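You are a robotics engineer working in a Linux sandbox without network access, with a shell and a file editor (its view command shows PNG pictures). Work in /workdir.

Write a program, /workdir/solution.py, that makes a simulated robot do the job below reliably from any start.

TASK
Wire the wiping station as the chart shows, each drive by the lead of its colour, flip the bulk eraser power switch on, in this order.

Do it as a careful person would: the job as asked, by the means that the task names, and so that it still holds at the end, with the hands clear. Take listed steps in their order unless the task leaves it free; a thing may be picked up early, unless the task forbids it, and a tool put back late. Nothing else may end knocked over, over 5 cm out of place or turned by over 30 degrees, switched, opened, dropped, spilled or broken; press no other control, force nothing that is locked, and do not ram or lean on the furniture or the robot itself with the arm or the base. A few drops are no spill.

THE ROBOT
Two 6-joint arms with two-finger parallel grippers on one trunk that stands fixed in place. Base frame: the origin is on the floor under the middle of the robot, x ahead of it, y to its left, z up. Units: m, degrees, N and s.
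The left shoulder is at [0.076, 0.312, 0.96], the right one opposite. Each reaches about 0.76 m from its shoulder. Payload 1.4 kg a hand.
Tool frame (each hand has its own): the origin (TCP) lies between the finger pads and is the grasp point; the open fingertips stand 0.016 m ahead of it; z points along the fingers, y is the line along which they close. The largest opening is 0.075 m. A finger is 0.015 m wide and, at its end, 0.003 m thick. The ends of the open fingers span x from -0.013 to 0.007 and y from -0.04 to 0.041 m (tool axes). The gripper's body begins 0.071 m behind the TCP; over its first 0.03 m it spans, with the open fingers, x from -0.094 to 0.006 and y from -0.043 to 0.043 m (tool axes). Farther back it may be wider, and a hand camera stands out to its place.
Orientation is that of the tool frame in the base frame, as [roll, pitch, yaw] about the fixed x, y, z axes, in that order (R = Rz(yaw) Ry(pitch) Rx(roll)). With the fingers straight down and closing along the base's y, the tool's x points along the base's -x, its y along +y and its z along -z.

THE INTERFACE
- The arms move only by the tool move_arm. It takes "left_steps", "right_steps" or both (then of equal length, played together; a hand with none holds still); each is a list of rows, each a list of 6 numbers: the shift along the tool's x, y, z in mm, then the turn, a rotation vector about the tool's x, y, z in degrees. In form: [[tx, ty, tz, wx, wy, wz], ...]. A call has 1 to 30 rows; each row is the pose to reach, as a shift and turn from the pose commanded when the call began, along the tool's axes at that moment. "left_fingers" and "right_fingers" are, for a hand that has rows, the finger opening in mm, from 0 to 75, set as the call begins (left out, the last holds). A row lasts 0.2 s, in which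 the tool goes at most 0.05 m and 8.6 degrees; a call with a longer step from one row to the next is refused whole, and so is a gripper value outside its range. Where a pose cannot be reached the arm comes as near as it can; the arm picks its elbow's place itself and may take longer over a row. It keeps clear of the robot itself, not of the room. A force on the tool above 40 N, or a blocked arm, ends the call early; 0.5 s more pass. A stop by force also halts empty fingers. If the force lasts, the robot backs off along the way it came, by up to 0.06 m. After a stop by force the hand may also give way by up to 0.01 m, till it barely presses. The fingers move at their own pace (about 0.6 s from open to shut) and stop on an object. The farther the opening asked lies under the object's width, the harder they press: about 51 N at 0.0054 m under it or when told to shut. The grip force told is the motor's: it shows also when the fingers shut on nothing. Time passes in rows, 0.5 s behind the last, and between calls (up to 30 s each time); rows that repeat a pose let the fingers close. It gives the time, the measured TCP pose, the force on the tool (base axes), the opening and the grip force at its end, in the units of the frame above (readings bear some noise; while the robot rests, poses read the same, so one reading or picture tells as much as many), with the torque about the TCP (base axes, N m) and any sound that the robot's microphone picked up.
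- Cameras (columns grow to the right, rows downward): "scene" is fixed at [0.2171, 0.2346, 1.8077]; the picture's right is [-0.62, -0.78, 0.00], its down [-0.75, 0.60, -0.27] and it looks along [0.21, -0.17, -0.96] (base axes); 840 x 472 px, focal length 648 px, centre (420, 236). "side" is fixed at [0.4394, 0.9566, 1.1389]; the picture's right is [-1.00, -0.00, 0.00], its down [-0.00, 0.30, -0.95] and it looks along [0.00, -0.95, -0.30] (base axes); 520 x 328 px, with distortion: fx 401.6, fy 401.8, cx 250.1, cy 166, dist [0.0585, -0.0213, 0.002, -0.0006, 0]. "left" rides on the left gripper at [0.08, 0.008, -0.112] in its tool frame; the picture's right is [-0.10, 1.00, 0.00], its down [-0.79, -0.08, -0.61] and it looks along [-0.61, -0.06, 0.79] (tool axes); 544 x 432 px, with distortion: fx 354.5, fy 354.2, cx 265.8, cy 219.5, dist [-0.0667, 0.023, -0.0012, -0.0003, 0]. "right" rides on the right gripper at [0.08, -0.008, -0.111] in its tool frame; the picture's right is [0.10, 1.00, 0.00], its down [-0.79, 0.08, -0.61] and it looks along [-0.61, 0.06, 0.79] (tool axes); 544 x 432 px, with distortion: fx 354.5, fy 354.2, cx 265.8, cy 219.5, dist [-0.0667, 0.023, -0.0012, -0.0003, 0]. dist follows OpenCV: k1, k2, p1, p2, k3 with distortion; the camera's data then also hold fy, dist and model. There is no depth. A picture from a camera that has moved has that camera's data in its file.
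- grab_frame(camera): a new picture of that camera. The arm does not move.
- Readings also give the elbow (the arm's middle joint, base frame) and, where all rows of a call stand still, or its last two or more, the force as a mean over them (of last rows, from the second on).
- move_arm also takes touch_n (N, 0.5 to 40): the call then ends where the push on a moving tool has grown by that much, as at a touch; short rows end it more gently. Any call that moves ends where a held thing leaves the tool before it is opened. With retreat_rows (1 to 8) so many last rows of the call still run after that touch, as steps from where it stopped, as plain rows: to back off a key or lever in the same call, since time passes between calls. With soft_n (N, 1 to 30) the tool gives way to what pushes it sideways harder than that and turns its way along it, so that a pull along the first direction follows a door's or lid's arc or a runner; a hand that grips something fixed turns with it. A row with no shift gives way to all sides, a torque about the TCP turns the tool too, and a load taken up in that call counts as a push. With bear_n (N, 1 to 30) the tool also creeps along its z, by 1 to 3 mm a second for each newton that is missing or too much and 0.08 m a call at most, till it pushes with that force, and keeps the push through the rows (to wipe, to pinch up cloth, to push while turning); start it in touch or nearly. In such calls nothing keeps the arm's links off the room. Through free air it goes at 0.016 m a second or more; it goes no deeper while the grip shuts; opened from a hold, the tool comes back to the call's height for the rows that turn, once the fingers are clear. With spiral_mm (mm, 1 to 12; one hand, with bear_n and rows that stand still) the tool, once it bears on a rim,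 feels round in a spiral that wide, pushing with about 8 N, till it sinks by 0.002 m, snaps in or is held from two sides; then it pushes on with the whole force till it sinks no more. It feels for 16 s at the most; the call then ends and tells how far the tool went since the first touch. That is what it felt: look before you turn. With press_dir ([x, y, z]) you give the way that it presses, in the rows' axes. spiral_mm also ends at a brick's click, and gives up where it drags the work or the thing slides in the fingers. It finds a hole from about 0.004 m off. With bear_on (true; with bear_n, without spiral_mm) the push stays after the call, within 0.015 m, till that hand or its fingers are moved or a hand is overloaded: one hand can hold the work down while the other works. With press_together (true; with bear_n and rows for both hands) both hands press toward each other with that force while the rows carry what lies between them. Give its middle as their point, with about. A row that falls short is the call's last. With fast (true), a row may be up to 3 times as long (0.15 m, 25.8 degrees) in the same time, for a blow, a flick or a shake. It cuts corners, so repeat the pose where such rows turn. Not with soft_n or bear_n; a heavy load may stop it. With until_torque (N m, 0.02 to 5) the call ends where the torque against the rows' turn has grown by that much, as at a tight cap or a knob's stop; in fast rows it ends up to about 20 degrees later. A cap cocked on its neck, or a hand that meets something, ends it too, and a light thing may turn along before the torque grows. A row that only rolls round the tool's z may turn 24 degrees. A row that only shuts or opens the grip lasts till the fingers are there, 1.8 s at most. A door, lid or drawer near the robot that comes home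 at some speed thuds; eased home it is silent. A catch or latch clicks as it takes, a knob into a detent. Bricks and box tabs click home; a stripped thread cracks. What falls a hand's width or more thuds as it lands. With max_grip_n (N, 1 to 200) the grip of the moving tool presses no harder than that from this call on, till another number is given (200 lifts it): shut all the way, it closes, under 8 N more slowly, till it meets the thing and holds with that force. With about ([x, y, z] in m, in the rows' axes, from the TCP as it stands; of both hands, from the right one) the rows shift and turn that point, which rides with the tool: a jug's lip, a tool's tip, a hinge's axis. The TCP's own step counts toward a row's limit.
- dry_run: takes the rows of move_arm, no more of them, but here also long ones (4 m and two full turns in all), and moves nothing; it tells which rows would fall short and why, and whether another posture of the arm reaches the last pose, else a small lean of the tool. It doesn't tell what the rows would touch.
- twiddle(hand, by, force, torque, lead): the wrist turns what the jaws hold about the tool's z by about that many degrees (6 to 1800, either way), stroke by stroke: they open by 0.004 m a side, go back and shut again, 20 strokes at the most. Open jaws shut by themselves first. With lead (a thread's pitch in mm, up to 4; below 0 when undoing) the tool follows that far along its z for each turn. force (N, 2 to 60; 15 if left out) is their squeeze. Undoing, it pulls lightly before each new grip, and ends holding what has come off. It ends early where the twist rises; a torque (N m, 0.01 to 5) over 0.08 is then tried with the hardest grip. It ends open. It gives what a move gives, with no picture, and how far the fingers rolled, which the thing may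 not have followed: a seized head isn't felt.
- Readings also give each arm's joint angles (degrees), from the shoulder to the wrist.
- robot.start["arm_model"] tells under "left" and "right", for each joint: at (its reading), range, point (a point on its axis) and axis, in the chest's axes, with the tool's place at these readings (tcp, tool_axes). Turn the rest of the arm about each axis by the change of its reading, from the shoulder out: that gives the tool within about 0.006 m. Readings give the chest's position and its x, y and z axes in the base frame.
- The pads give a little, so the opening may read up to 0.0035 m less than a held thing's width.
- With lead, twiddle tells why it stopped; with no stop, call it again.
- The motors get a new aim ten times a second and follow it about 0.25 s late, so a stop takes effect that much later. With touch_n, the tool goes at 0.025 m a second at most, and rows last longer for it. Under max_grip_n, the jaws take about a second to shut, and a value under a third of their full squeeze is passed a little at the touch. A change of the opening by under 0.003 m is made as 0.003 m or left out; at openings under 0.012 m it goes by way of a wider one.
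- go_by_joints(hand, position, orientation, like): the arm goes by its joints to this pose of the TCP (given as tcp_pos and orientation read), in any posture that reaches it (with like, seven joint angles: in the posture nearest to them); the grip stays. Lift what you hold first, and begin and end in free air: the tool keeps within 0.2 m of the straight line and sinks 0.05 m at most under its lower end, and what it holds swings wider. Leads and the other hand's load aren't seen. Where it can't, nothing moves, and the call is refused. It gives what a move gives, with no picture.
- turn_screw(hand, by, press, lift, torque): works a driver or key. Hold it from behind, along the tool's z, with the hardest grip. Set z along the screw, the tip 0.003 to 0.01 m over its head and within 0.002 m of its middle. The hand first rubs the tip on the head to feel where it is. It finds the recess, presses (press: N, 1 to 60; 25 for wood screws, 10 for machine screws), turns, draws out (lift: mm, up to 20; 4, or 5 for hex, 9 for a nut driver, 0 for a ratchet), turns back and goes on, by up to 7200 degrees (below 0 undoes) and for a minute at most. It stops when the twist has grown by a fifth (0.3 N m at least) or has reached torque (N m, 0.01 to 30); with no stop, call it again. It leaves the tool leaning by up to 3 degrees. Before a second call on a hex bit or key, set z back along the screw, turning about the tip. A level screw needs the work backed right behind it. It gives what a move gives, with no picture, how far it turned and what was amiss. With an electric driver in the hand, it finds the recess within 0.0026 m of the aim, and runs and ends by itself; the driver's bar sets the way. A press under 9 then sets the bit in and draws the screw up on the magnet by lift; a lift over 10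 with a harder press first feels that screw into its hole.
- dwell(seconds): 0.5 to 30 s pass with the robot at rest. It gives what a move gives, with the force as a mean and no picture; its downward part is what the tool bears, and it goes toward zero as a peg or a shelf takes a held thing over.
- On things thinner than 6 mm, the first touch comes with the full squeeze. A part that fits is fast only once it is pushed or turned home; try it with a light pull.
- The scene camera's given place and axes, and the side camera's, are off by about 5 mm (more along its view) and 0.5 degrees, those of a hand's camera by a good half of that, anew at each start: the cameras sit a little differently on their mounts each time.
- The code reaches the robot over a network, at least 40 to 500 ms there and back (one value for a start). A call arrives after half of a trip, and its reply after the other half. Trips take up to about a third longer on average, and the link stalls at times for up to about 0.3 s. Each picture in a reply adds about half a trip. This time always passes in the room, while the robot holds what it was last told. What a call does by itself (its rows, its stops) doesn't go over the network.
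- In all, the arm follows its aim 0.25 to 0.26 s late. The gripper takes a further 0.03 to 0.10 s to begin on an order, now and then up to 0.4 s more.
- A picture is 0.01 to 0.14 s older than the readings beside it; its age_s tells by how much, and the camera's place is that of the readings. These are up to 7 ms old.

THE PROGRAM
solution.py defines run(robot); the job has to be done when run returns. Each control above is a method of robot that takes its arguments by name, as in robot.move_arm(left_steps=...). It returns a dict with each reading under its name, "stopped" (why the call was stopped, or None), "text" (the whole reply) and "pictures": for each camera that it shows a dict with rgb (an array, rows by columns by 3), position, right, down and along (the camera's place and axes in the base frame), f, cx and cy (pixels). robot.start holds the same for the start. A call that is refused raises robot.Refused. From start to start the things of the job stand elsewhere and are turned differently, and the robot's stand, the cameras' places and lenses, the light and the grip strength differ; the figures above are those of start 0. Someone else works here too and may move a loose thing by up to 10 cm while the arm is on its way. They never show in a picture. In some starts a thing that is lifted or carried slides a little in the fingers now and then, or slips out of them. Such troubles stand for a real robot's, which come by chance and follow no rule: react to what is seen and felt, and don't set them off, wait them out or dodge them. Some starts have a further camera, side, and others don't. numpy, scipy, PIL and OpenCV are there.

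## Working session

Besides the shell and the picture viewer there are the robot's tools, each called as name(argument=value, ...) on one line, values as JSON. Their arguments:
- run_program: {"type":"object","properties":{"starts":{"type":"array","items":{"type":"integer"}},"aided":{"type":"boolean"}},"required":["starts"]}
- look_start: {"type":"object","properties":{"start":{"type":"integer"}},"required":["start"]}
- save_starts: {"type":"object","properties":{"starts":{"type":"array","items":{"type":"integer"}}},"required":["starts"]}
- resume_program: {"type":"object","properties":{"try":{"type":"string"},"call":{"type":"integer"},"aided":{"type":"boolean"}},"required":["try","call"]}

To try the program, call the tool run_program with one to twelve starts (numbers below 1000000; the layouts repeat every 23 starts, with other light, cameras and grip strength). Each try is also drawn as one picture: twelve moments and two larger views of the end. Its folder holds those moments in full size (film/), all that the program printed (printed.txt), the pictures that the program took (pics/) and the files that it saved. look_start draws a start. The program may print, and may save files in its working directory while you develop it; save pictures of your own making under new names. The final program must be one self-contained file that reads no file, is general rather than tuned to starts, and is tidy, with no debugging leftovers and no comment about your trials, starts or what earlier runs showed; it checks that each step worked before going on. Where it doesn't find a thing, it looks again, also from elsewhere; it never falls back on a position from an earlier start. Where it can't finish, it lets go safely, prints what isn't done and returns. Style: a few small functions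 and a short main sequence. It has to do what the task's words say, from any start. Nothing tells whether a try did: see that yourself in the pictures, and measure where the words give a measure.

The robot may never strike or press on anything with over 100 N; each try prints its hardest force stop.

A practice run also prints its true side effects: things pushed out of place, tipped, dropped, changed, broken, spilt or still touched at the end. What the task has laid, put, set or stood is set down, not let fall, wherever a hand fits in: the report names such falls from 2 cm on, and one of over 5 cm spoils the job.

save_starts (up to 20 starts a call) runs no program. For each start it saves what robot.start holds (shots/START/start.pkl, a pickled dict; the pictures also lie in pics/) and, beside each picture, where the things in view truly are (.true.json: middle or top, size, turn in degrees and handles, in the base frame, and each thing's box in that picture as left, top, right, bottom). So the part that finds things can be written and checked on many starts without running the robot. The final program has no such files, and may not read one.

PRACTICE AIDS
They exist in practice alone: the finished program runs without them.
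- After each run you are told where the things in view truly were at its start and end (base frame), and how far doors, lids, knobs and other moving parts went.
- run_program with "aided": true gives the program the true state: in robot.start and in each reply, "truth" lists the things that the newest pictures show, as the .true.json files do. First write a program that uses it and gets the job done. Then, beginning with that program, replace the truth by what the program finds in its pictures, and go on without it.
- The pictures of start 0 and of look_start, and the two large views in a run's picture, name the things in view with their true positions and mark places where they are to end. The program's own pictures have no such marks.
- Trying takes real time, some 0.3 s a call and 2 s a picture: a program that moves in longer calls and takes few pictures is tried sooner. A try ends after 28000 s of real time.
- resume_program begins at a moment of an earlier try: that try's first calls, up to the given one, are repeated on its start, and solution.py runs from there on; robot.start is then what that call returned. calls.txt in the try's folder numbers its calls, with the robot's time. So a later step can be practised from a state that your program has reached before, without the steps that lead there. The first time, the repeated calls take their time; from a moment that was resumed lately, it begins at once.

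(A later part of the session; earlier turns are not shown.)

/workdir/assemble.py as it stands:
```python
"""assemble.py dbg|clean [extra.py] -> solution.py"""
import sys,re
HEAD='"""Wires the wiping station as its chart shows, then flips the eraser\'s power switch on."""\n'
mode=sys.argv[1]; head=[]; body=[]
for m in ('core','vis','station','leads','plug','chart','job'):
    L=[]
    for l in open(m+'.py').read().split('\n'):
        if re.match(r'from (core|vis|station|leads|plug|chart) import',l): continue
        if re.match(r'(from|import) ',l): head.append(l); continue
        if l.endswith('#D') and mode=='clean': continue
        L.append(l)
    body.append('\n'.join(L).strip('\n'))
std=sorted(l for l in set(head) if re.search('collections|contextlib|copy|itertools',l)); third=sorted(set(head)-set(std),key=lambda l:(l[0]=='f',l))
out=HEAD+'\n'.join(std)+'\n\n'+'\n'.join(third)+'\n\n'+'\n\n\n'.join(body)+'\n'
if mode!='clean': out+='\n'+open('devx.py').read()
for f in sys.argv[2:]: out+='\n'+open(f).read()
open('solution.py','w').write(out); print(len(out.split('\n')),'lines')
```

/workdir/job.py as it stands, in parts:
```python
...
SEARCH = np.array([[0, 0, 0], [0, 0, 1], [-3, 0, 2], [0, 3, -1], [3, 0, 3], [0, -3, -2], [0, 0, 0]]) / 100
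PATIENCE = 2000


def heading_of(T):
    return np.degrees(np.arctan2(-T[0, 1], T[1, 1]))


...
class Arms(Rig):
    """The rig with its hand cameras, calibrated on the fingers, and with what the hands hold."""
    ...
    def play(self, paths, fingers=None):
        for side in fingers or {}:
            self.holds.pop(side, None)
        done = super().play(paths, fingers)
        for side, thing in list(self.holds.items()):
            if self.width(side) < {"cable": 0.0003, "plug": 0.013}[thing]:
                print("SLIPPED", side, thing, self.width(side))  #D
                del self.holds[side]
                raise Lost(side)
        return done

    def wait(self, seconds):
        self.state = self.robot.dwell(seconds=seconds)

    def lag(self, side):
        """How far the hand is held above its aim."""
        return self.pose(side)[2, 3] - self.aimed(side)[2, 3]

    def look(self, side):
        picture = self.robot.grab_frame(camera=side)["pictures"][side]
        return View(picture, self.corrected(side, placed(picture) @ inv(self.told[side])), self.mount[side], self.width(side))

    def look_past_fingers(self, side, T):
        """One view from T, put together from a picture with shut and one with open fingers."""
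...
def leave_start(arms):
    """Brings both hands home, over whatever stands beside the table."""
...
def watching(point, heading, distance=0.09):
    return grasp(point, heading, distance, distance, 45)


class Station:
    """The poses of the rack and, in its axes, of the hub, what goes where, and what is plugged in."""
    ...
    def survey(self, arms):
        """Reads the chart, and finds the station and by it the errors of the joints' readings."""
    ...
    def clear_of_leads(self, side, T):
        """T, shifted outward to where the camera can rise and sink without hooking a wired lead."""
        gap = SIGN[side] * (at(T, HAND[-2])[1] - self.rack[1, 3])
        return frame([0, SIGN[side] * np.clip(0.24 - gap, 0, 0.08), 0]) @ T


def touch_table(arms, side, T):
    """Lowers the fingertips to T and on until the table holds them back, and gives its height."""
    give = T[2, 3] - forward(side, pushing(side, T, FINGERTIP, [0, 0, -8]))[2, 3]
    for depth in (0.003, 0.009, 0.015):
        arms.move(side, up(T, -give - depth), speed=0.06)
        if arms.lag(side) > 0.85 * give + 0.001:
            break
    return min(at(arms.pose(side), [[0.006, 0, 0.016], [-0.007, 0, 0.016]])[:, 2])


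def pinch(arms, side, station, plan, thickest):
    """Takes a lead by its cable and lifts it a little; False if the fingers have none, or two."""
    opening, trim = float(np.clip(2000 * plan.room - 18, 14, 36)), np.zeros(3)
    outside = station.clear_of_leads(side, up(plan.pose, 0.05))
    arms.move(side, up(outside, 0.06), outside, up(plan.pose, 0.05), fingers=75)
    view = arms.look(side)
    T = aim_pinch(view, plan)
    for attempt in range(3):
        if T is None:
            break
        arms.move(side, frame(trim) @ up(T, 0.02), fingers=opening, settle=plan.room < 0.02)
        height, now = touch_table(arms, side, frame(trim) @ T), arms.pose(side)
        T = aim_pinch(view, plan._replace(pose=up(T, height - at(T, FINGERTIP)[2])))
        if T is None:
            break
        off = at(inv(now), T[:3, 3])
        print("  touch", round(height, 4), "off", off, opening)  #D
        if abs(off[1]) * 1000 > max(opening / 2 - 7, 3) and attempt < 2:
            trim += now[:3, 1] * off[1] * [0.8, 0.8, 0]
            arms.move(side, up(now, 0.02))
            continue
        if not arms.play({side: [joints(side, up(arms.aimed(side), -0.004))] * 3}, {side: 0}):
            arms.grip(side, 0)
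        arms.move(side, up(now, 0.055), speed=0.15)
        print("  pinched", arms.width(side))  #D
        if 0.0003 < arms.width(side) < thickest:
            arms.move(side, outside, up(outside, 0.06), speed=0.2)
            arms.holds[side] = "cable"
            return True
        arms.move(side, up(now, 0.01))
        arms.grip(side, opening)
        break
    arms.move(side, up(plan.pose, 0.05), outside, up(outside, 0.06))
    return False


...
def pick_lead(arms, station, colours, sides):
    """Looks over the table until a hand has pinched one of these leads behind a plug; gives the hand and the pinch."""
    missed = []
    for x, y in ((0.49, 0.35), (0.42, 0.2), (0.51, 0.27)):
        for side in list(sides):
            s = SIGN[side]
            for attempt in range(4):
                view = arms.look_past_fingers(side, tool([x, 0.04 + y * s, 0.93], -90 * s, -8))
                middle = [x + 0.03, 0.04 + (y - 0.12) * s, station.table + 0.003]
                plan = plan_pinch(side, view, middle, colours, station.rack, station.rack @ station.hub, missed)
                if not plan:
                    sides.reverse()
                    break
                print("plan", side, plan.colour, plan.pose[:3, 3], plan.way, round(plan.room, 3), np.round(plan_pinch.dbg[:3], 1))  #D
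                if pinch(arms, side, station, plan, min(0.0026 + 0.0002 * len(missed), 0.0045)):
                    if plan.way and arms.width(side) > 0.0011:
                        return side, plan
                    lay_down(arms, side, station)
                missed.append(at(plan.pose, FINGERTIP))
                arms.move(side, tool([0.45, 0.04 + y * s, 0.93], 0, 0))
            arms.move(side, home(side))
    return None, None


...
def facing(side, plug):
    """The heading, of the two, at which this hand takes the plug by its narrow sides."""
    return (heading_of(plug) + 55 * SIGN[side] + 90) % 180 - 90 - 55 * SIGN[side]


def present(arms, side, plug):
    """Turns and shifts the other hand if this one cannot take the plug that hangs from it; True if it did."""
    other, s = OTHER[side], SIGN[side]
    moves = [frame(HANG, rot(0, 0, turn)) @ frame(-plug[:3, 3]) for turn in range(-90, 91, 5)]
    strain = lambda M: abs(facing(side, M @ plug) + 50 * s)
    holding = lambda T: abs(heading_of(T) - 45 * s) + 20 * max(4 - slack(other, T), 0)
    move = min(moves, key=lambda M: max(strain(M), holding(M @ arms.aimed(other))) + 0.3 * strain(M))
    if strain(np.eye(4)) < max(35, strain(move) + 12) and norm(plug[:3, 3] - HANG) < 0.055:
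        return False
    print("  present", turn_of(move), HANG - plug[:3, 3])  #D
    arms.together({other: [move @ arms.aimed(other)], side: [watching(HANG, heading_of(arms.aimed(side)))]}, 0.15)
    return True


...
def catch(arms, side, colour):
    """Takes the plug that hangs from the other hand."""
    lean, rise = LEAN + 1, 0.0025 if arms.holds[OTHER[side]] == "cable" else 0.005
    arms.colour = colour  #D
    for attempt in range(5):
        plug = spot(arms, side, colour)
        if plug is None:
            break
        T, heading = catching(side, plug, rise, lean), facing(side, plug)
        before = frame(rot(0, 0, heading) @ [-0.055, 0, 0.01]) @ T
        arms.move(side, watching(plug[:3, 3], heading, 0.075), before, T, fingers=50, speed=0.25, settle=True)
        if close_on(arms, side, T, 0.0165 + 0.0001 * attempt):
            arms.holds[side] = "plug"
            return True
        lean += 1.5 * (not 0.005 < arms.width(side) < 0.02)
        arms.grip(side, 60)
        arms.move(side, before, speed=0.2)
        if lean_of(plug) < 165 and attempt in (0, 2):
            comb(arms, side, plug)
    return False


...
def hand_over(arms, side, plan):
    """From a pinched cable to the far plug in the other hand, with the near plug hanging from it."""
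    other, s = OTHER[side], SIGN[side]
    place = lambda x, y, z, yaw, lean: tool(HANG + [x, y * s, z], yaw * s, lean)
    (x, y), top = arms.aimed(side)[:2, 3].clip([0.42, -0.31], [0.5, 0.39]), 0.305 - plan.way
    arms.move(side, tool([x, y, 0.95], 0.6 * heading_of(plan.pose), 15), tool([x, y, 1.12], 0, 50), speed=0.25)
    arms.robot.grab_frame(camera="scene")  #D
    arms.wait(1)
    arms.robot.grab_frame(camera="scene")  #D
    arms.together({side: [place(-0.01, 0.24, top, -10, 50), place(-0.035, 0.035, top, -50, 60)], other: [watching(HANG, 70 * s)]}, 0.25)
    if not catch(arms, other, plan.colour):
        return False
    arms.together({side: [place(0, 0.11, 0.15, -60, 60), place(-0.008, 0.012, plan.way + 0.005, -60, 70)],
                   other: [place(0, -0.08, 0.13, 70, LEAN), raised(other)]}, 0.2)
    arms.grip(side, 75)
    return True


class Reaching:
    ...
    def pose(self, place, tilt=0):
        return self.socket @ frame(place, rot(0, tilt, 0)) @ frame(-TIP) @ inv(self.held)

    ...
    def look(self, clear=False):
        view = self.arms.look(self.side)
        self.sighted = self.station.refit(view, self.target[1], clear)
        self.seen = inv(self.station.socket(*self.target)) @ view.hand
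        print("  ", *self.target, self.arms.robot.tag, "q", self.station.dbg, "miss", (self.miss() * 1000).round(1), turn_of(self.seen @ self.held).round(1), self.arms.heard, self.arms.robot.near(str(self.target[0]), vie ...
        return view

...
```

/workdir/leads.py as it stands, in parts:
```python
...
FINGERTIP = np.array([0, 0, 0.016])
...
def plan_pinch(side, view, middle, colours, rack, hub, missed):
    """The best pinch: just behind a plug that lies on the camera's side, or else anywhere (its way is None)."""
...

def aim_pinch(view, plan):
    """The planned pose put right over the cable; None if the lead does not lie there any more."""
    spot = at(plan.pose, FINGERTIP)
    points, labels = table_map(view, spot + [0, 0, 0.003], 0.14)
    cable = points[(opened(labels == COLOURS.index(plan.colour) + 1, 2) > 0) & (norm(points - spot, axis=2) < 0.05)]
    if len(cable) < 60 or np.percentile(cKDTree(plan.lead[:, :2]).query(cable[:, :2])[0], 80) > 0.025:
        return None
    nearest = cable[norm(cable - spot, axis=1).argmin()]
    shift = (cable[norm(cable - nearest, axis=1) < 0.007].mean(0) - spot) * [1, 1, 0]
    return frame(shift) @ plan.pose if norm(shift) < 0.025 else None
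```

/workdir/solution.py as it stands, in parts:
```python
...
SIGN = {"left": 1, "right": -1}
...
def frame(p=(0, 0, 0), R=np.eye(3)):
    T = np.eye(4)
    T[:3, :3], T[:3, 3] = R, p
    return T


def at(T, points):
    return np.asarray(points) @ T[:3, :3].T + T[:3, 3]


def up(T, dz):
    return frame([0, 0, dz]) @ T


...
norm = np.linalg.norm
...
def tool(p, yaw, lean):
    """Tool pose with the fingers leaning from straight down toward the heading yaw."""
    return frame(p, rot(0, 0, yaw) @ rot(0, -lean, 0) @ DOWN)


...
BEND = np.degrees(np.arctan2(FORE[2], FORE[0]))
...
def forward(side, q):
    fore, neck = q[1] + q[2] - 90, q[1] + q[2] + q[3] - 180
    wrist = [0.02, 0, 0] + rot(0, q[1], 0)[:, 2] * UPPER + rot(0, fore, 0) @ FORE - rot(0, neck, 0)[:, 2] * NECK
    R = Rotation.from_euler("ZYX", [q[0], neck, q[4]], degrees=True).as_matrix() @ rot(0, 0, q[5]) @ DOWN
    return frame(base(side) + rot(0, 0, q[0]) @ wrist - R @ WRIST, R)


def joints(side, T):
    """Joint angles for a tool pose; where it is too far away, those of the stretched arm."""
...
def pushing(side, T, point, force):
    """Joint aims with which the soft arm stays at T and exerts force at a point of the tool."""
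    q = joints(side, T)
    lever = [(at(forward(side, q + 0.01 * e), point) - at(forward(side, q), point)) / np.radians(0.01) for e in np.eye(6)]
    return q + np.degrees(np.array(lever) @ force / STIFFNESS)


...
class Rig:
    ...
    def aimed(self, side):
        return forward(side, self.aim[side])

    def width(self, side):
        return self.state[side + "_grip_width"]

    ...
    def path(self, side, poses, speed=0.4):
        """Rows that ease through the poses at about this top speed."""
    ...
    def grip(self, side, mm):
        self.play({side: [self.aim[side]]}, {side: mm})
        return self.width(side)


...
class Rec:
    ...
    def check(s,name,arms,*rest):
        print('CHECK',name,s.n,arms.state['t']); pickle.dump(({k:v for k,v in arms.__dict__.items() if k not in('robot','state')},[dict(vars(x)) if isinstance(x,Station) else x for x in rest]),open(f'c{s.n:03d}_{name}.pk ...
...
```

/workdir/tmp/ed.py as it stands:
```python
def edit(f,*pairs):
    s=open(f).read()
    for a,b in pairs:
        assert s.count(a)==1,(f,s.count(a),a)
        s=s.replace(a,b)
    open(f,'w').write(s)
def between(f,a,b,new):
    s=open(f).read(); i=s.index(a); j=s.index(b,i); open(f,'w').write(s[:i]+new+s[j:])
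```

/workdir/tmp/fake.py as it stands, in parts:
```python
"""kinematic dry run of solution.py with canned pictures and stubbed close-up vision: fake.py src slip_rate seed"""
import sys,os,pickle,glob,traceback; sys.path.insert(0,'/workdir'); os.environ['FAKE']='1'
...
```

```bash
cd /workdir; cat > tmp/e2.py <<'E'
import sys; sys.path.insert(0,'tmp')
from ed import *
edit('job.py',
('PATIENCE = 2000\n','NIP = 0.5\nPATIENCE = 2000\n'),
('{"cable": 0.0003, "plug": 0.013}','{"cable": 0.0009, "plug": 0.013}'),
('''    give = T[2, 3] - forward(side, pushing(side, T, FINGERTIP, [0, 0, -8]))[2, 3]
    for depth in (0.003, 0.009, 0.015):
        arms.move(side, up(T, -give - depth), speed=0.06)
        if arms.lag(side) > 0.85 * give + 0.001:
            break
''','''    bearing = lambda depth, force: pushing(side, up(T, -depth), FINGERTIP, [0, 0, -force])
    give = T[2, 3] - forward(side, bearing(0, 8))[2, 3]
    rows = arms.path(side, [T], 0.06) + [bearing(0, force) for force in (2, 4, 6)]
    for depth in (0.003, 0.009, 0.015):
        arms.play({side: rows + [bearing(depth, 8)] * 2})
        if arms.lag(side) > 0.85 * give + 0.001:
            break
        rows = []
'''),
('''def pinch(arms, side, station, plan, thickest):
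    """Takes a lead by its cable and lifts it a little; False if the fingers have none, or two."""
''','''def pinch(arms, side, station, plan, misses):
    """Takes a lead by its cable and lifts it a little; False if the fingers have none, or two. Misses make it less choosy."""
    thickest, astray = 0.0031 + 0.0002 * min(misses, 8), 0.025 + 0.005 * min(misses, 4)
'''),
('T = aim_pinch(view, plan)\n','T = aim_pinch(view, plan, astray)\n'),
('at(T, FINGERTIP)[2])))\n','at(T, FINGERTIP)[2])), astray)\n'),
('''-0.004))] * 3}, {side: 0}):
            arms.grip(side, 0)''','''-0.004))] * 3}, {side: NIP}):
            arms.grip(side, NIP)'''),
('if 0.0003 < arms.width(side) < thickest','if NIP / 1000 + 0.0005 < arms.width(side) < thickest'),
('plan, min(0.0026 + 0.0002 * len(missed), 0.0045)):','plan, len(missed)):'),
('arms.width(side) > 0.0011:','arms.width(side) > 0.0015:'),
('''    move = min(moves, key=lambda M: max(strain(M), holding(M @ arms.aimed(other))) + 0.3 * strain(M))
''','''    crowding = lambda M: 3 * max(40 - s * (heading_of(M @ arms.aimed(other)) - facing(side, M @ plug)), 0)
    move = min(moves, key=lambda M: max(strain(M), holding(M @ arms.aimed(other))) + 0.3 * strain(M) + crowding(M))
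'''),
('''        arms.move(side, watching(plug[:3, 3], heading, 0.075), before, T,''','''        above = watching(plug[:3, 3], np.copysign(max(-SIGN[side] * heading, 40), -SIGN[side]), 0.075)
        arms.move(side, above, before, T,'''),
('attempt in (0, 2):','attempt % 2:'))
edit('leads.py',
('''def aim_pinch(view, plan):
    """The planned pose put right over the cable; None if the lead does not lie there any more."""''','''def aim_pinch(view, plan, astray):
    """The planned pose put right over the cable; None if the lead lies farther astray than this (m)."""'''),
('[0], 80) > 0.025:','[0], 80) > astray:'),
('if norm(shift) < 0.025 else','if norm(shift) < astray else'))
E
python3 tmp/e2.py
cat > tmp/x30.py <<'E'
CAP=210
N=int(os.getcwd().split('start')[-1]) if not os.environ.get('FAKE') else int(os.environ.get('N',48))
LEANS=None
product0=product
def product(*a,**k):
    if LEANS and len(a)==3 and a[-1]==(0,180): return product0(a[0],LEANS,(0,))
    return product0(*a,**k)
def pinch_test(arms,station,side,colour,near):
    global NIP,LEANS
    s=SIGN[side]; x,y=.49,.35
    play=arms.play
    def hooked(paths,fingers=None):
        caller=sys._getframe(1).f_code.co_name
        r=play(paths,fingers)
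        if caller=='pinch': print('POST',arms.width(side),arms.state[side+'_grip_force'])
        return r
    arms.play=hooked
    for k in range(12):
        NIP=(0.3,0.8,1.3)[(k+N)%3]; LEANS=(0,) if k%4==3 else (30,) if k%4<2 else (40,) if N%2 else (20,)
        view = arms.look_past_fingers(side, tool([x, 0.04 + y * s, 0.93], -90 * s, -8))
        middle = [x + 0.03, 0.04 + (y - 0.12) * s, station.table + 0.003]
        plan = plan_pinch(side, view, middle, [near if k%4==3 else colour], station.rack, station.rack @ station.hub, [])
        if not plan: LEANS=(40,); plan = plan_pinch(side, view, middle, [colour], station.rack, station.rack @ station.hub, [])
        if not plan: print('no plan'); continue
        print('VAR',NIP); print("plan", side, plan.colour, plan.pose[:3, 3], plan.way, round(plan.room, 3), np.round(plan_pinch.dbg[:3], 1))
        pinch(arms, side, station, plan, 3)
        arms.move(side, tool([0.45, 0.04 + y * s, 0.93], 0, 0))
def job_run(robot):
    arms, station = Arms(robot), Station()
    leave_start(arms); station.survey(arms); robot.check("cal", arms, station)
    if N in (48,52,51,22,57,16,12,5): return pinch_test(arms,station,'left','red','yellow')
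    return pinch_test(arms,station,'right','blue','white')
E
python3 assemble.py dbg; python3 tmp/fake.py 4 0.005 1 2>&1 | tail -2 | cut -c1-200; python3 assemble.py dbg tmp/x30.py; python3 - <<'E'
import sys; sys.path.insert(0,'tmp')
from ed import *
edit('solution.py',('''        print("  pinched", arms.width(side))  #D
        if NIP / 1000 + 0.0005 < arms.width(side) < thickest:''','''        arms.wait(1); arms.look(side); print("  pinched", arms.width(side), arms.state[side+'_grip_force'], arms.robot.tag)  #D
        if False:'''))
E
N=48 python3 tmp/fake.py 4 0.005 1 2>&1 | tail -6 | cut -c1-160
```

```text
1380 lines
    T = aim_pinch(view, plan, astray)
TypeError: <lambda>() takes 2 positional arguments but 3 were given
1413 lines
  File "/workdir/solution.py", line 1406, in pinch_test
    pinch(arms, side, station, plan, 3)
    ~~~~~^^^^^^^^^^^^^^^^^^^^^^^^^^^^^^
  File "/workdir/solution.py", line 853, in pinch
    T = aim_pinch(view, plan, astray)
TypeError: <lambda>() takes 2 positional arguments but 3 were given
```

```bash
cd /workdir; grep -n "aim_pinch\|0.002\b" tmp/fake.py | cut -c1-200; sed -i -E 's/(aim_pinch *= *lambda [a-z]+, *[a-z]+):/\1,astray=0:/' tmp/fake.py; N=48 python3 tmp/fake.py 4 0.005 1 2>&1 | tail -6 | cut -c1-160; cp solution.py tmp/sol30.py;  python3 assemble.py dbg; python3 tmp/fake.py 4 0.005 1 2>&1 | tail -2 | cut -c1-200; cp tmp/sol30.py solution.py
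```

```text
50:find_plug.dbg=(1,1); M.find_plug=find_plug; M.cross_plug=lambda v,p,c:(p[-1].copy(),0.001); M.find_held=lambda v:M.HELD@frame(M.SNUG+dice.normal(0,.0015,3)*[1,0,1]); M.aim_pinch=lambda v,p:p.pose
    if not arms.play({side: [joints(side, up(arms.aimed(side), -0.004))] * 3}, {side: NIP}):
           ~~~~~~~~~^^^^^^^^^^^^^^^^^^^^^^^^^^^^^^^^^^^^^^^^^^^^^^^^^^^^^^^^^^^^^^^^^^^^^^^
  File "/workdir/solution.py", line 1395, in hooked
    if caller=='pinch': print('POST',arms.width(side),arms.state[side+'_grip_force'])
                                                      ~~~~~~~~~~^^^^^^^^^^^^^^^^^^^^
KeyError: 'left_grip_force'
1380 lines
Not done: the leads yellow, blue, red, orange, green, white are not wired, and the switch is still off.
t 578.1999999999999 calls 348 pics 82
```

```bash
cd /workdir; sed -n 1,48p tmp/fake.py | cut -c1-260
```

```text
"""kinematic dry run of solution.py with canned pictures and stubbed close-up vision: fake.py src slip_rate seed"""
import sys,os,pickle,glob,traceback; sys.path.insert(0,'/workdir'); os.environ['FAKE']='1'
import solution as M
from solution import *
SRC=sys.argv[1] if len(sys.argv)>1 else '4'; RATE=float(sys.argv[2]) if len(sys.argv)>2 else 0; dice=np.random.default_rng(int(sys.argv[3]) if len(sys.argv)>3 else 1)
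class Fake:
    class Refused(Exception): pass
    def __init__(s):
        s.start=pickle.load(open(f'/workdir/runs/019_start{SRC}/rec.pkl','rb'))[2]; s.t=0; s.w={k:.075 for k in SIDES}; s.heard=None; s.k=0; s.calls=s.pics=0
        s.T={k:frame(s.start[k+'_tcp_pos'],Rotation.from_euler('xyz',s.start[k+'_orientation'],degrees=True).as_matrix()) for k in SIDES}
        s.mount={k:inv(s.T[k])@M.placed(s.start['pictures'][k]) for k in SIDES}
    def read(s):
        r=dict(t=round(s.t,1),stopped=None,text='',heard=s.heard); s.heard=None; s.calls+=1
        for k in SIDES:
            T=s.T[k].copy(); T[2,3]+=max(.74-at(T,[0,0,.016])[2],0)
            r.update({k+'_tcp_pos':T[:3,3].round(4).tolist(),k+'_orientation':Rotation.from_matrix(T[:3,:3]).as_euler('xyz',degrees=True).tolist(),k+'_grip_width':s.w[k],k+'_ft_force':[0,0,0]})
        return r
    def go_by_joints(s,**k): s.t+=.7; return s.read()
    def dwell(s,seconds): s.t+=seconds; return s.read()
    def move_arm(s,fast=True,**kw):
        where=' < '.join(f.name+':'+str(f.lineno) for f in traceback.extract_stack()[::-1] if f.name not in('move_arm','call','play','move','grip','together','<module>'))[:70]
        for k in SIDES:
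            if k+'_steps' in kw:
                rows=np.array(kw[k+'_steps']); assert 1<=len(rows)<=30 and np.isfinite(rows).all(),where
                P=[s.T[k]]+[s.T[k]@frame(r[:3]/1000,rot(r[3:])) for r in rows]
                big=max(norm(turn_of(inv(a)@b)) for a,b in zip(P,P[1:]))
                assert all(norm(a[:3,3]-b[:3,3])<.15 for a,b in zip(P,P[1:])) and big<25.8,where
                if big>22: print('BIG TURN',k,round(big,1),where)
                m=min(slack(k,T) for T in P)
                if m<5: print('LOW SLACK',k,round(m,1),where)
                s.T[k]=P[-1]
                if 'seat' in where and dice.random()>8*RATE: s.heard='snap'
            if k+'_fingers' in kw: s.w[k]=kw[k+'_fingers']/1000 or (.002 if s.T[k][2,3]<.77 and 'pinch' in where else .016 if where.startswith(('close_on','unplug','tilt_lever')) and dice.random()>8*RATE else 0)
            if s.w[k] in(.016,.002) and dice.random()<RATE: s.w[k]=0
        s.t+=.6+.2*len(rows); return s.read()
    def grab_frame(s,camera):
        s.pics+=1; s.t+=.3
        if camera=='scene': return dict(pictures={})
        f=[f.name for f in traceback.extract_stack()]; tag='survey' if 'survey' in f or 'switch_on' in f else 'over'
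        if tag=='survey' and s.T[camera][2,3]>1.03: tag='chart'
        d=SRC if tag!='over' else {'left':'4','right':'5'}[camera]
        g=sorted(glob.glob(f'/workdir/runs/019_start{d}/p*_{camera[0]}{tag}{"A" if s.w[camera]<.03 else "B"}.pkl')) or glob.glob(f'/workdir/runs/019_start4/p*_{camera[0]}{tag}B.pkl')
        p=dict(pickle.load(open(g[0],'rb'))['pictures'][camera])
        if not('look_past_fingers' in f):
            C=s.T[camera]@s.mount[camera]; p.update(position=C[:3,3],right=C[:3,0],down=C[:3,1],along=C[:3,2])
        return dict(pictures={camera:p})
def find_plug(view,colour,guess,far,tilt):
    if far>.03 and np.allclose(guess[:3,:3],np.eye(3)): return frame(guess[:3,3]+dice.normal(0,.01,3),rot(dice.normal(0,12,3)*[1,1,0])@rot(0,0,dice.uniform(0,180))),2*(dice.random()>10*RATE)
```

```bash
cd /workdir; sed -i "s|s.w\[k\]=kw\[k+'_fingers'\]/1000 or (|s.w[k]=kw[k+'_fingers']/1000*(kw[k+'_fingers']>2) or (|; s|k+'_ft_force':\[0,0,0\]|k+'_ft_force':[0,0,0],k+'_grip_force':0|" tmp/fake.py; N=48 python3 tmp/fake.py 4 0.005 1 2>&1 | tail -4 | cut -c1-160;  python3 assemble.py dbg; python3 tmp/fake.py 4 0.005 1 2>&1 | grep -E "LOW|BIG|Not|^t |Error|COMB" | sort | uniq -c | cut -c1-200; cp tmp/sol30.py solution.py
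```

```text
  touch 0.7399 off [ 0.0015 -0.0105 -0.0003] 36.0
POST 0.002 0
  pinched 0.002 0 240_lpinch
t 310.4000000000004 calls 186 pics 58
1380 lines
      2 LOW SLACK left 1.0 hand_over:1061 < wire:1261 < run:1326 < run:1378
      2 LOW SLACK left 1.0 pinch:851 < pick_lead:909 < run:1323 < run:1378
      2 LOW SLACK left 1.0 pinch:870 < pick_lead:909 < run:1323 < run:1378
      2 LOW SLACK left 1.0 pinch:873 < pick_lead:909 < run:1323 < run:1378
      1 Not done: all leads are wired, but the switch is still off.
      1 t 889.7999999999952 calls 395 pics 200
```

```bash
cd /workdir; cat > tmp/e3.py <<'E'
import sys; sys.path.insert(0,'tmp')
from ed import *
edit('job.py',
('''def touch_table(''','''def drawn_back(side, T):
    """T, drawn back until the arm is well short of stretched, where its friction would read as a large force."""
    while joints(side, T)[2] < BEND + 28:
        T = frame([-0.005, 0, 0]) @ T
    return T


def touch_table('''),
('''    outside = station.clear_of_leads(side, up(plan.pose, 0.05))
    arms.move(side, up(outside, 0.06), outside, up(plan.pose, 0.05), fingers=75)
''','''    way_out = [drawn_back(side, station.clear_of_leads(side, up(plan.pose, dz))) for dz in (0.05, 0.11)]
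    arms.move(side, *way_out[::-1], drawn_back(side, up(plan.pose, 0.05)), fingers=75)
'''),
('arms.move(side, up(now, 0.055), speed=0.15)','arms.move(side, drawn_back(side, up(now, 0.055)), speed=0.15)'),
('arms.move(side, outside, up(outside, 0.06), speed=0.2)','arms.move(side, *way_out, speed=0.2)'),
('arms.move(side, up(plan.pose, 0.05), outside, up(outside, 0.06))','arms.move(side, drawn_back(side, up(plan.pose, 0.05)), *way_out)'),
('[0.5, 0.39])','[0.48, 0.39])'))
E
python3 tmp/e3.py; python3 assemble.py dbg; python3 tmp/fake.py 4 0.005 1 2>&1 | grep -E "LOW|BIG|Not|^t |Error|COMB" | sort | uniq -c | cut -c1-200; python3 assemble.py dbg tmp/x30.py; python3 - <<'E'
import sys; sys.path.insert(0,'tmp')
from ed import *
edit('solution.py',('''        print("  pinched", arms.width(side))  #D
        if NIP / 1000 + 0.0005 < arms.width(side) < thickest:''','''        arms.wait(1); arms.look(side); print("  pinched", arms.width(side), arms.state[side+'_grip_force'], arms.robot.tag)  #D
        if False:'''))
E
N=48 python3 tmp/fake.py 4 0.005 1 2>&1 | tail -2 | cut -c1-160
```

```text
1387 lines
      1 Not done: all leads are wired, but the switch is still off.
      1 t 889.7999999999952 calls 395 pics 200
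1420 lines
  pinched 0.002 0 240_lpinch
t 310.4000000000004 calls 186 pics 58
```

```bash
cd /workdir; python3 - <<'E'
import sys; sys.path.insert(0,'tmp')
from ed import *
for f in ('job.py','solution.py'):
  edit(f,('''    while joints(side, T)[2] < BEND + 28:
        T = frame([-0.005, 0, 0]) @ T
    return T
''','''    return max((frame([-back, 0, 0]) @ T for back in np.arange(0, 0.1, 0.005)), key=lambda P: min(joints(side, P)[2], BEND + 28))
'''))
E
N=48 python3 tmp/fake.py 4 0.005 1 2>&1 | tail -2 | cut -c1-160
```

```text
  pinched 0.002 0 240_lpinch
t 310.4000000000004 calls 186 pics 58
```

run_program(starts=[48,52,51,22,57,16,15,3,49,56])

```text
start 48: the program ran to its end; ended at 211 s after 151 calls; force stops 0; side effects: none; picture: runs/030_start48/film.png
truly, at the start (base frame, m): red drive lead middle [0.711, 0.342, 0.743]; red drive plug middle [0.643, 0.261, 0.745], turned 154.0 degrees; red drive plug middle [0.688, 0.238, 0.745], turned 154.0 degrees; yellow drive lead middle [0.331, 0.212, 0.742]; yellow drive plug middle [0.351, 0.109, 0.745], turned -155.0 degrees; yellow drive plug middle [0.396, 0.129, 0.745], turned -155.0 degrees; green drive lead middle [0.464, 0.334, 0.743]; green drive plug middle [0.488, 0.231, 0.745], turned -153.0 degrees; green drive plug middle [0.533, 0.253, 0.745], turned -153.0 degrees; blue drive lead middle [0.483, -0.321, 0.744]; blue drive plug middle [0.457, -0.218, 0.745], turned 1.0 degrees; blue drive plug middle [0.507, -0.218, 0.745], turned 0.0 degrees; white drive lead middle [0.367, -0.188, 0.743]; white drive plug middle [0.337, -0.087, 0.745], turned 2.0 degrees; white drive plug middle [0.387, -0.085, 0.745], turned 2.0 degrees; orange drive lead middle [0.462, -0.248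, 0.743]
truly, at the end (base frame, m): red drive lead middle [0.704, 0.354, 0.743]; red drive plug middle [0.58, 0.341, 0.745], turned 107.0 degrees; red drive plug middle [0.687, 0.235, 0.745], turned 153.0 degrees; yellow drive lead middle [0.34, 0.215, 0.743]; yellow drive plug middle [0.352, 0.109, 0.745], turned -160.0 degrees; yellow drive plug middle [0.404, 0.131, 0.745], turned -157.0 degrees; green drive lead middle [0.464, 0.334, 0.743]; green drive plug middle [0.488, 0.231, 0.745], turned -153.0 degrees; green drive plug middle [0.533, 0.253, 0.745], turned -153.0 degrees; blue drive lead middle [0.483, -0.321, 0.744]; blue drive plug middle [0.457, -0.218, 0.745], turned 1.0 degrees; blue drive plug middle [0.507, -0.218, 0.745], turned 0.0 degrees; white drive lead middle [0.367, -0.188, 0.743]; white drive plug middle [0.337, -0.087, 0.745], turned 2.0 degrees; white drive plug middle [0.387, -0.085, 0.745], turned 2.0 degrees; orange drive lead middle [0.462, -0.248, 0.743]

start 52: the program ran to its end; ended at 215 s after 127 calls; force stops 0; side effects: none; picture: runs/030_start52/film.png
truly, at the start (base frame, m): red drive lead middle [0.655, 0.339, 0.743]; red drive plug middle [0.641, 0.235, 0.745], turned -174.0 degrees; red drive plug middle [0.691, 0.24, 0.745], turned -174.0 degrees; yellow drive lead middle [0.398, 0.319, 0.743]; yellow drive plug middle [0.369, 0.217, 0.745], turned 178.0 degrees; yellow drive plug middle [0.419, 0.215, 0.745], turned 178.0 degrees; green drive lead middle [0.491, 0.382, 0.743]; green drive plug middle [0.501, 0.277, 0.745], turned -161.0 degrees; green drive plug middle [0.548, 0.294, 0.745], turned -161.0 degrees; blue drive lead middle [0.637, -0.227, 0.743]; blue drive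 plug middle [0.639, -0.122, 0.745], turned -15.0 degrees; blue drive plug middle [0.687, -0.134, 0.745], turned -15.0 degrees; white drive lead middle [0.398, -0.263, 0.743]; white drive plug middle [0.392, -0.158, 0.745], turned -11.0 degrees; white drive plug middle [0.441, -0.167, 0.745], turned -11.0 degrees; orange drive lead middle [0.486, -0.271, 0.743]
truly, at the end (base frame, m): red drive lead middle [0.64, 0.345, 0.743]; red drive plug middle [0.56, 0.257, 0.745], turned 153.0 degrees; red drive plug middle [0.69, 0.237, 0.745], turned -170.0 degrees; yellow drive lead middle [0.391, 0.319, 0.743]; yellow drive plug middle [0.363, 0.217, 0.745], turned 179.0 degrees; yellow drive plug middle [0.419, 0.215, 0.745], turned -178.0 degrees; green drive lead middle [0.491, 0.382, 0.743]; green drive plug middle [0.501, 0.277, 0.745], turned -161.0 degrees; green drive plug middle [0.548, 0.294, 0.745], turned -160.0 degrees; blue drive lead middle [0.637, -0.227, 0.743]; blue drive plug middle [0.639, -0.122, 0.745], turned -15.0 degrees; blue drive plug middle [0.687, -0.134, 0.745], turned -15.0 degrees; white drive lead middle [0.398, -0.263, 0.743]; white drive plug middle [0.392, -0.158, 0.745], turned -11.0 degrees; white drive plug middle [0.441, -0.167, 0.745], turned -11.0 degrees; orange drive lead middle [0.486, -0.271, 0.743]

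start 51: the program ran to its end; ended at 210 s after 153 calls; force stops 0; side effects: none; picture: runs/030_start51/film.png
truly, at the start (base frame, m): red drive lead middle [0.634, 0.377, 0.743]; red drive plug middle [0.621, 0.272, 0.745], turned -173.0 degrees; red drive plug middle [0.671, 0.278, 0.745], turned -173.0 degrees; yellow drive lead middle [0.418, 0.391, 0.743]; yellow drive plug middle [0.368, 0.298, 0.745], turned 165.0 degrees; yellow drive plug middle [0.416, 0.286, 0.745], turned 165.0 degrees; green drive lead middle [0.501, 0.372, 0.743]; green drive plug middle [0.475, 0.269, 0.745], turned 179.0 degrees; green drive plug middle [0.525, 0.269, 0.745], turned 179.0 degrees; blue drive lead middle [0.6, -0.276, 0.743]; blue drive plug middle [0.572, -0.174, 0.745], turned 2.0 degrees; blue drive plug middle [0.622, -0.173, 0.745], turned 2.0 degrees; white drive lead middle [0.403, -0.28, 0.743]; white drive plug middle [0.392, -0.175, 0.745], turned -8.0 degrees; white drive plug middle [0.442, -0.181, 0.745], turned -8.0 degrees; orange drive lead middle [0.521, -0.275, 0.743]
truly, at the end (base frame, m): red drive lead middle [0.62, 0.38, 0.743]; red drive plug middle [0.557, 0.284, 0.745], turned 155.0 degrees; red drive plug middle [0.67, 0.278, 0.745], turned -167.0 degrees; yellow drive lead middle [0.418, 0.393, 0.743]; yellow drive plug middle [0.363, 0.304, 0.745], turned 163.0 degrees; yellow drive plug middle [0.416, 0.285, 0.745], turned 166.0 degrees; green drive lead middle [0.501, 0.372, 0.743]; green drive plug middle [0.475, 0.269, 0.745], turned 179.0 degrees; green drive plug middle [0.525, 0.269, 0.745], turned 179.0 degrees; blue drive lead middle [0.6, -0.276, 0.743]; blue drive plug middle [0.572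, -0.174, 0.745], turned 2.0 degrees; blue drive plug middle [0.622, -0.173, 0.745], turned 2.0 degrees; white drive lead middle [0.403, -0.28, 0.743]; white drive plug middle [0.392, -0.175, 0.745], turned -8.0 degrees; white drive plug middle [0.442, -0.181, 0.745], turned -8.0 degrees; orange drive lead middle [0.521, -0.275, 0.743]

start 22: the program ran to its end; ended at 211 s after 150 calls; force stops 0; side effects: wiping yellow lead is still touched; picture: runs/030_start22/film.png
truly, at the start (base frame, m): red drive lead middle [0.699, 0.335, 0.744]; red drive plug middle [0.648, 0.248, 0.745], turned 155.0 degrees; red drive plug middle [0.694, 0.227, 0.745], turned 155.0 degrees; yellow drive lead middle [0.382, 0.357, 0.743]; yellow drive plug middle [0.348, 0.257, 0.745], turned 175.0 degrees; yellow drive plug middle [0.398, 0.252, 0.745], turned 175.0 degrees; green drive lead middle [0.548, 0.359, 0.743]; green drive plug middle [0.502, 0.264, 0.745], turned 168.0 degrees; green drive plug middle [0.551, 0.253, 0.745], turned 168.0 degrees; blue drive lead middle [0.673, -0.23, 0.743]; blue drive plug middle [0.629, -0.134, 0.745], turned 11.0 degrees; blue drive plug middle [0.678, -0.125, 0.745], turned 11.0 degrees; white drive lead middle [0.415, -0.263, 0.743]; white drive plug middle [0.385, -0.162, 0.745], turned 2.0 degrees; white drive plug middle [0.435, -0.16, 0.745], turned 2.0 degrees; orange drive lead middle [0.573, -0.21, 0.743]
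truly, at the end (base frame, m): red drive lead middle [0.69, 0.355, 0.743]; red drive plug middle [0.562, 0.351, 0.745], turned 95.0 degrees; red drive plug middle [0.693, 0.226, 0.745], turned 158.0 degrees; yellow drive lead middle [0.379, 0.358, 0.747]; yellow drive plug middle [0.343, 0.259, 0.747], turned 175.0 degrees; yellow drive plug middle [0.398, 0.252, 0.745], turned 177.0 degrees; green drive lead middle [0.517, 0.361, 0.743]; green drive plug middle [0.501, 0.263, 0.745], turned -179.0 degrees; green drive plug middle [0.532, 0.255, 0.745], turned 180.0 degrees; blue drive lead middle [0.673, -0.23, 0.743]; blue drive plug middle [0.629, -0.134, 0.745], turned 11.0 degrees; blue drive plug middle [0.678, -0.125, 0.745], turned 11.0 degrees; white drive lead middle [0.415, -0.263, 0.743]; white drive plug middle [0.385, -0.162, 0.745], turned 2.0 degrees; white drive plug middle [0.435, -0.16, 0.745], turned 2.0 degrees; orange drive lead middle [0.573, -0.21, 0.743]

start 57: the program ran to its end; ended at 212 s after 142 calls; force stops 0; side effects: none; picture: runs/030_start57/film.png
truly, at the start (base frame, m): red drive lead middle [0.686, 0.324, 0.743]; red drive plug middle [0.607, 0.254, 0.745], turned 145.0 degrees; red drive plug middle [0.648, 0.226, 0.745], turned 145.0 degrees; yellow drive lead middle [0.422, 0.319, 0.743]; yellow drive plug middle [0.352, 0.24, 0.745], turned 152.0 degrees; yellow drive plug middle [0.396, 0.217, 0.745], turned 152.0 degrees; green drive lead middle [0.532, 0.337, 0.743]; green drive plug middle [0.508, 0.234, 0.745], turned -180.0 degrees; green drive plug middle [0.558, 0.234, 0.745], turned -180.0 degrees; blue drive lead middle [0.599, -0.313, 0.743]; blue drive plug middle [0.583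, -0.215, 0.746], turned -7.0 degrees; blue drive plug middle [0.621, -0.208, 0.745], turned 0.0 degrees; white drive lead middle [0.371, -0.287, 0.743]; white drive plug middle [0.377, -0.182, 0.745], turned -17.0 degrees; white drive plug middle [0.425, -0.197, 0.745], turned -17.0 degrees; orange drive lead middle [0.543, -0.294, 0.744]
truly, at the end (base frame, m): red drive lead middle [0.647, 0.371, 0.745]; red drive plug middle [0.541, 0.327, 0.748], turned 126.0 degrees; red drive plug middle [0.644, 0.252, 0.745], turned 166.0 degrees; yellow drive lead middle [0.424, 0.321, 0.743]; yellow drive plug middle [0.349, 0.247, 0.745], turned 149.0 degrees; yellow drive plug middle [0.396, 0.216, 0.745], turned 154.0 degrees; green drive lead middle [0.525, 0.335, 0.743]; green drive plug middle [0.508, 0.234, 0.745], turned -176.0 degrees; green drive plug middle [0.545, 0.23, 0.745], turned -179.0 degrees; blue drive lead middle [0.599, -0.313, 0.743]; blue drive plug middle [0.583, -0.215, 0.746], turned -7.0 degrees; blue drive plug middle [0.621, -0.208, 0.745], turned 0.0 degrees; white drive lead middle [0.371, -0.287, 0.743]; white drive plug middle [0.377, -0.182, 0.745], turned -17.0 degrees; white drive plug middle [0.425, -0.197, 0.745], turned -17.0 degrees; orange drive lead middle [0.543, -0.294, 0.744]

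start 16: the program ran to its end; ended at 211 s after 150 calls; force stops 0; side effects: wiping yellow lead is still touched; picture: runs/030_start16/film.png
truly, at the start (base frame, m): red drive lead middle [0.657, 0.371, 0.743]; red drive plug middle [0.627, 0.27, 0.745], turned 177.0 degrees; red drive plug middle [0.677, 0.268, 0.745], turned 177.0 degrees; yellow drive lead middle [0.376, 0.383, 0.743]; yellow drive plug middle [0.39, 0.279, 0.745], turned -159.0 degrees; yellow drive plug middle [0.437, 0.297, 0.745], turned -159.0 degrees; green drive lead middle [0.552, 0.363, 0.743]; green drive plug middle [0.504, 0.27, 0.745], turned 166.0 degrees; green drive plug middle [0.552, 0.258, 0.745], turned 166.0 degrees; blue drive lead middle [0.565, -0.283, 0.743]; blue drive plug middle [0.587, -0.179, 0.745], turned -25.0 degrees; blue drive plug middle [0.632, -0.201, 0.745], turned -25.0 degrees; white drive lead middle [0.428, -0.295, 0.743]; white drive plug middle [0.384, -0.199, 0.745], turned 11.0 degrees; white drive plug middle [0.433, -0.19, 0.745], turned 11.0 degrees; orange drive lead middle [0.53, -0.302, 0.744]
truly, at the end (base frame, m): red drive lead middle [0.653, 0.379, 0.743]; red drive plug middle [0.573, 0.3, 0.745], turned 152.0 degrees; red drive plug middle [0.677, 0.266, 0.745], turned 179.0 degrees; yellow drive lead middle [0.368, 0.38, 0.747]; yellow drive plug middle [0.383, 0.278, 0.747], turned -155.0 degrees; yellow drive plug middle [0.436, 0.296, 0.745], turned -155.0 degrees; green drive lead middle [0.551, 0.361, 0.743]; green drive plug middle [0.504, 0.27, 0.745], turned 166.0 degrees; green drive plug middle [0.549, 0.254, 0.745], turned 168.0 degrees; blue drive lead middle [0.565, -0.283, 0.743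]; blue drive plug middle [0.587, -0.179, 0.745], turned -25.0 degrees; blue drive plug middle [0.632, -0.201, 0.745], turned -25.0 degrees; white drive lead middle [0.428, -0.295, 0.743]; white drive plug middle [0.384, -0.199, 0.745], turned 11.0 degrees; white drive plug middle [0.433, -0.19, 0.745], turned 11.0 degrees; orange drive lead middle [0.53, -0.302, 0.744]

start 15: the program ran to its end; ended at 212 s after 157 calls; force stops 0; side effects: none; picture: runs/030_start15/film.png
truly, at the start (base frame, m): red drive lead middle [0.651, 0.306, 0.743]; red drive plug middle [0.688, 0.207, 0.745], turned -146.0 degrees; red drive plug middle [0.729, 0.235, 0.745], turned -146.0 degrees; yellow drive lead middle [0.35, 0.355, 0.743]; yellow drive plug middle [0.35, 0.249, 0.745], turned -167.0 degrees; yellow drive plug middle [0.398, 0.261, 0.745], turned -167.0 degrees; green drive lead middle [0.432, 0.321, 0.743]; green drive plug middle [0.458, 0.219, 0.745], turned -152.0 degrees; green drive plug middle [0.502, 0.242, 0.745], turned -152.0 degrees; blue drive lead middle [0.63, -0.263, 0.743]; blue drive plug middle [0.621, -0.158, 0.745], turned -9.0 degrees; blue drive plug middle [0.67, -0.166, 0.745], turned -9.0 degrees; white drive lead middle [0.37, -0.282, 0.743]; white drive plug middle [0.359, -0.177, 0.745], turned -8.0 degrees; white drive plug middle [0.408, -0.184, 0.745], turned -8.0 degrees; orange drive lead middle [0.496, -0.249, 0.743]
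truly, at the end (base frame, m): red drive lead middle [0.651, 0.306, 0.743]; red drive plug middle [0.688, 0.207, 0.745], turned -146.0 degrees; red drive plug middle [0.729, 0.235, 0.745], turned -146.0 degrees; yellow drive lead middle [0.35, 0.355, 0.743]; yellow drive plug middle [0.35, 0.249, 0.745], turned -167.0 degrees; yellow drive plug middle [0.398, 0.261, 0.745], turned -167.0 degrees; green drive lead middle [0.432, 0.321, 0.743]; green drive plug middle [0.458, 0.219, 0.745], turned -152.0 degrees; green drive plug middle [0.502, 0.242, 0.745], turned -152.0 degrees; blue drive lead middle [0.511, -0.352, 0.743]; blue drive plug middle [0.504, -0.467, 0.67], turned -73.0 degrees; blue drive plug middle [0.618, -0.251, 0.745], turned 117.0 degrees; white drive lead middle [0.376, -0.284, 0.743]; white drive plug middle [0.36, -0.177, 0.745], turned -4.0 degrees; white drive plug middle [0.413, -0.187, 0.745], turned -6.0 degrees; orange drive lead middle [0.495, -0.248, 0.743]

start 3: the program ran to its end; ended at 211 s after 138 calls; force stops 0; side effects: none; picture: runs/030_start3/film.png
truly, at the start (base frame, m): red drive lead middle [0.568, 0.417, 0.743]; red drive plug middle [0.542, 0.315, 0.745], turned 180.0 degrees; red drive plug middle [0.592, 0.314, 0.745], turned 180.0 degrees; yellow drive lead middle [0.393, 0.347, 0.744]; yellow drive plug middle [0.346, 0.25, 0.745], turned 165.0 degrees; yellow drive plug middle [0.397, 0.244, 0.745], turned 165.0 degrees; green drive lead middle [0.447, 0.4, 0.743]; green drive plug middle [0.451, 0.301, 0.746], turned -159.0 degrees; green drive plug middle [0.499, 0.303, 0.745], turned -163.0 degrees; blue drive lead middle [0.659, -0.221, 0.743]; blue drive plug middle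 [0.586, -0.144, 0.745], turned 30.0 degrees; blue drive plug middle [0.629, -0.119, 0.745], turned 30.0 degrees; white drive lead middle [0.385, -0.27, 0.743]; white drive plug middle [0.351, -0.17, 0.745], turned 5.0 degrees; white drive plug middle [0.401, -0.166, 0.745], turned 5.0 degrees; orange drive lead middle [0.492, -0.229, 0.743]
truly, at the end (base frame, m): red drive lead middle [0.568, 0.417, 0.743]; red drive plug middle [0.542, 0.315, 0.745], turned 180.0 degrees; red drive plug middle [0.592, 0.314, 0.745], turned 180.0 degrees; yellow drive lead middle [0.393, 0.347, 0.744]; yellow drive plug middle [0.346, 0.25, 0.745], turned 165.0 degrees; yellow drive plug middle [0.397, 0.244, 0.745], turned 165.0 degrees; green drive lead middle [0.447, 0.4, 0.743]; green drive plug middle [0.451, 0.301, 0.746], turned -159.0 degrees; green drive plug middle [0.499, 0.303, 0.745], turned -163.0 degrees; blue drive lead middle [0.656, -0.233, 0.743]; blue drive plug middle [0.542, -0.211, 0.745], turned 70.0 degrees; blue drive plug middle [0.629, -0.119, 0.745], turned 27.0 degrees; white drive lead middle [0.383, -0.271, 0.743]; white drive plug middle [0.347, -0.172, 0.745], turned 6.0 degrees; white drive plug middle [0.401, -0.166, 0.745], turned 3.0 degrees; orange drive lead middle [0.491, -0.229, 0.743]

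start 49: the program ran to its end; ended at 211 s after 155 calls; force stops 0; side effects: none; picture: runs/030_start49/film.png
truly, at the start (base frame, m): red drive lead middle [0.568, 0.417, 0.743]; red drive plug middle [0.542, 0.315, 0.745], turned 180.0 degrees; red drive plug middle [0.592, 0.315, 0.745], turned 180.0 degrees; yellow drive lead middle [0.393, 0.347, 0.744]; yellow drive plug middle [0.346, 0.25, 0.745], turned 165.0 degrees; yellow drive plug middle [0.397, 0.244, 0.745], turned 165.0 degrees; green drive lead middle [0.447, 0.4, 0.743]; green drive plug middle [0.451, 0.301, 0.746], turned -159.0 degrees; green drive plug middle [0.499, 0.303, 0.745], turned -163.0 degrees; blue drive lead middle [0.659, -0.221, 0.743]; blue drive plug middle [0.586, -0.144, 0.745], turned 30.0 degrees; blue drive plug middle [0.629, -0.119, 0.745], turned 30.0 degrees; white drive lead middle [0.385, -0.27, 0.743]; white drive plug middle [0.351, -0.17, 0.745], turned 5.0 degrees; white drive plug middle [0.401, -0.166, 0.745], turned 5.0 degrees; orange drive lead middle [0.492, -0.229, 0.743]
truly, at the end (base frame, m): red drive lead middle [0.568, 0.417, 0.743]; red drive plug middle [0.542, 0.315, 0.745], turned 180.0 degrees; red drive plug middle [0.592, 0.315, 0.745], turned 180.0 degrees; yellow drive lead middle [0.393, 0.347, 0.744]; yellow drive plug middle [0.346, 0.25, 0.745], turned 165.0 degrees; yellow drive plug middle [0.397, 0.244, 0.745], turned 165.0 degrees; green drive lead middle [0.447, 0.4, 0.743]; green drive plug middle [0.451, 0.301, 0.746], turned -159.0 degrees; green drive plug middle [0.499, 0.303, 0.745], turned -163.0 degrees; blue drive lead middle [0.652, -0.231, 0.743]; blue drive plug middle [0.549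, -0.189, 0.745], turned 60.0 degrees; blue drive plug middle [0.628, -0.119, 0.745], turned 23.0 degrees; white drive lead middle [0.372, -0.271, 0.743]; white drive plug middle [0.336, -0.173, 0.745], turned 3.0 degrees; white drive plug middle [0.4, -0.165, 0.745], turned -2.0 degrees; orange drive lead middle [0.492, -0.229, 0.743]

start 56: the program ran to its end; ended at 212 s after 151 calls; force stops 0; side effects: none; picture: runs/030_start56/film.png
truly, at the start (base frame, m): red drive lead middle [0.604, 0.366, 0.743]; red drive plug middle [0.582, 0.263, 0.745], turned -179.0 degrees; red drive plug middle [0.631, 0.264, 0.745], turned -179.0 degrees; yellow drive lead middle [0.349, 0.296, 0.743]; yellow drive plug middle [0.34, 0.191, 0.745], turned -172.0 degrees; yellow drive plug middle [0.389, 0.199, 0.745], turned -172.0 degrees; green drive lead middle [0.403, 0.382, 0.743]; green drive plug middle [0.4, 0.277, 0.745], turned -168.0 degrees; green drive plug middle [0.449, 0.287, 0.745], turned -168.0 degrees; blue drive lead middle [0.613, -0.275, 0.743]; blue drive plug middle [0.619, -0.17, 0.745], turned -17.0 degrees; blue drive plug middle [0.667, -0.185, 0.745], turned -17.0 degrees; white drive lead middle [0.352, -0.228, 0.743]; white drive plug middle [0.366, -0.124, 0.745], turned -22.0 degrees; white drive plug middle [0.412, -0.142, 0.745], turned -22.0 degrees; orange drive lead middle [0.539, -0.232, 0.743]
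truly, at the end (base frame, m): red drive lead middle [0.604, 0.366, 0.743]; red drive plug middle [0.582, 0.263, 0.745], turned -179.0 degrees; red drive plug middle [0.631, 0.264, 0.745], turned -179.0 degrees; yellow drive lead middle [0.349, 0.296, 0.743]; yellow drive plug middle [0.34, 0.191, 0.745], turned -172.0 degrees; yellow drive plug middle [0.389, 0.199, 0.745], turned -172.0 degrees; green drive lead middle [0.403, 0.382, 0.743]; green drive plug middle [0.4, 0.277, 0.745], turned -168.0 degrees; green drive plug middle [0.449, 0.287, 0.745], turned -168.0 degrees; blue drive lead middle [0.602, -0.278, 0.743]; blue drive plug middle [0.555, -0.174, 0.745], turned 5.0 degrees; blue drive plug middle [0.666, -0.181, 0.745], turned -21.0 degrees; white drive lead middle [0.353, -0.231, 0.743]; white drive plug middle [0.365, -0.126, 0.745], turned -19.0 degrees; white drive plug middle [0.397, -0.139, 0.745], turned -13.0 degrees; orange drive lead middle [0.525, -0.235, 0.743]
```

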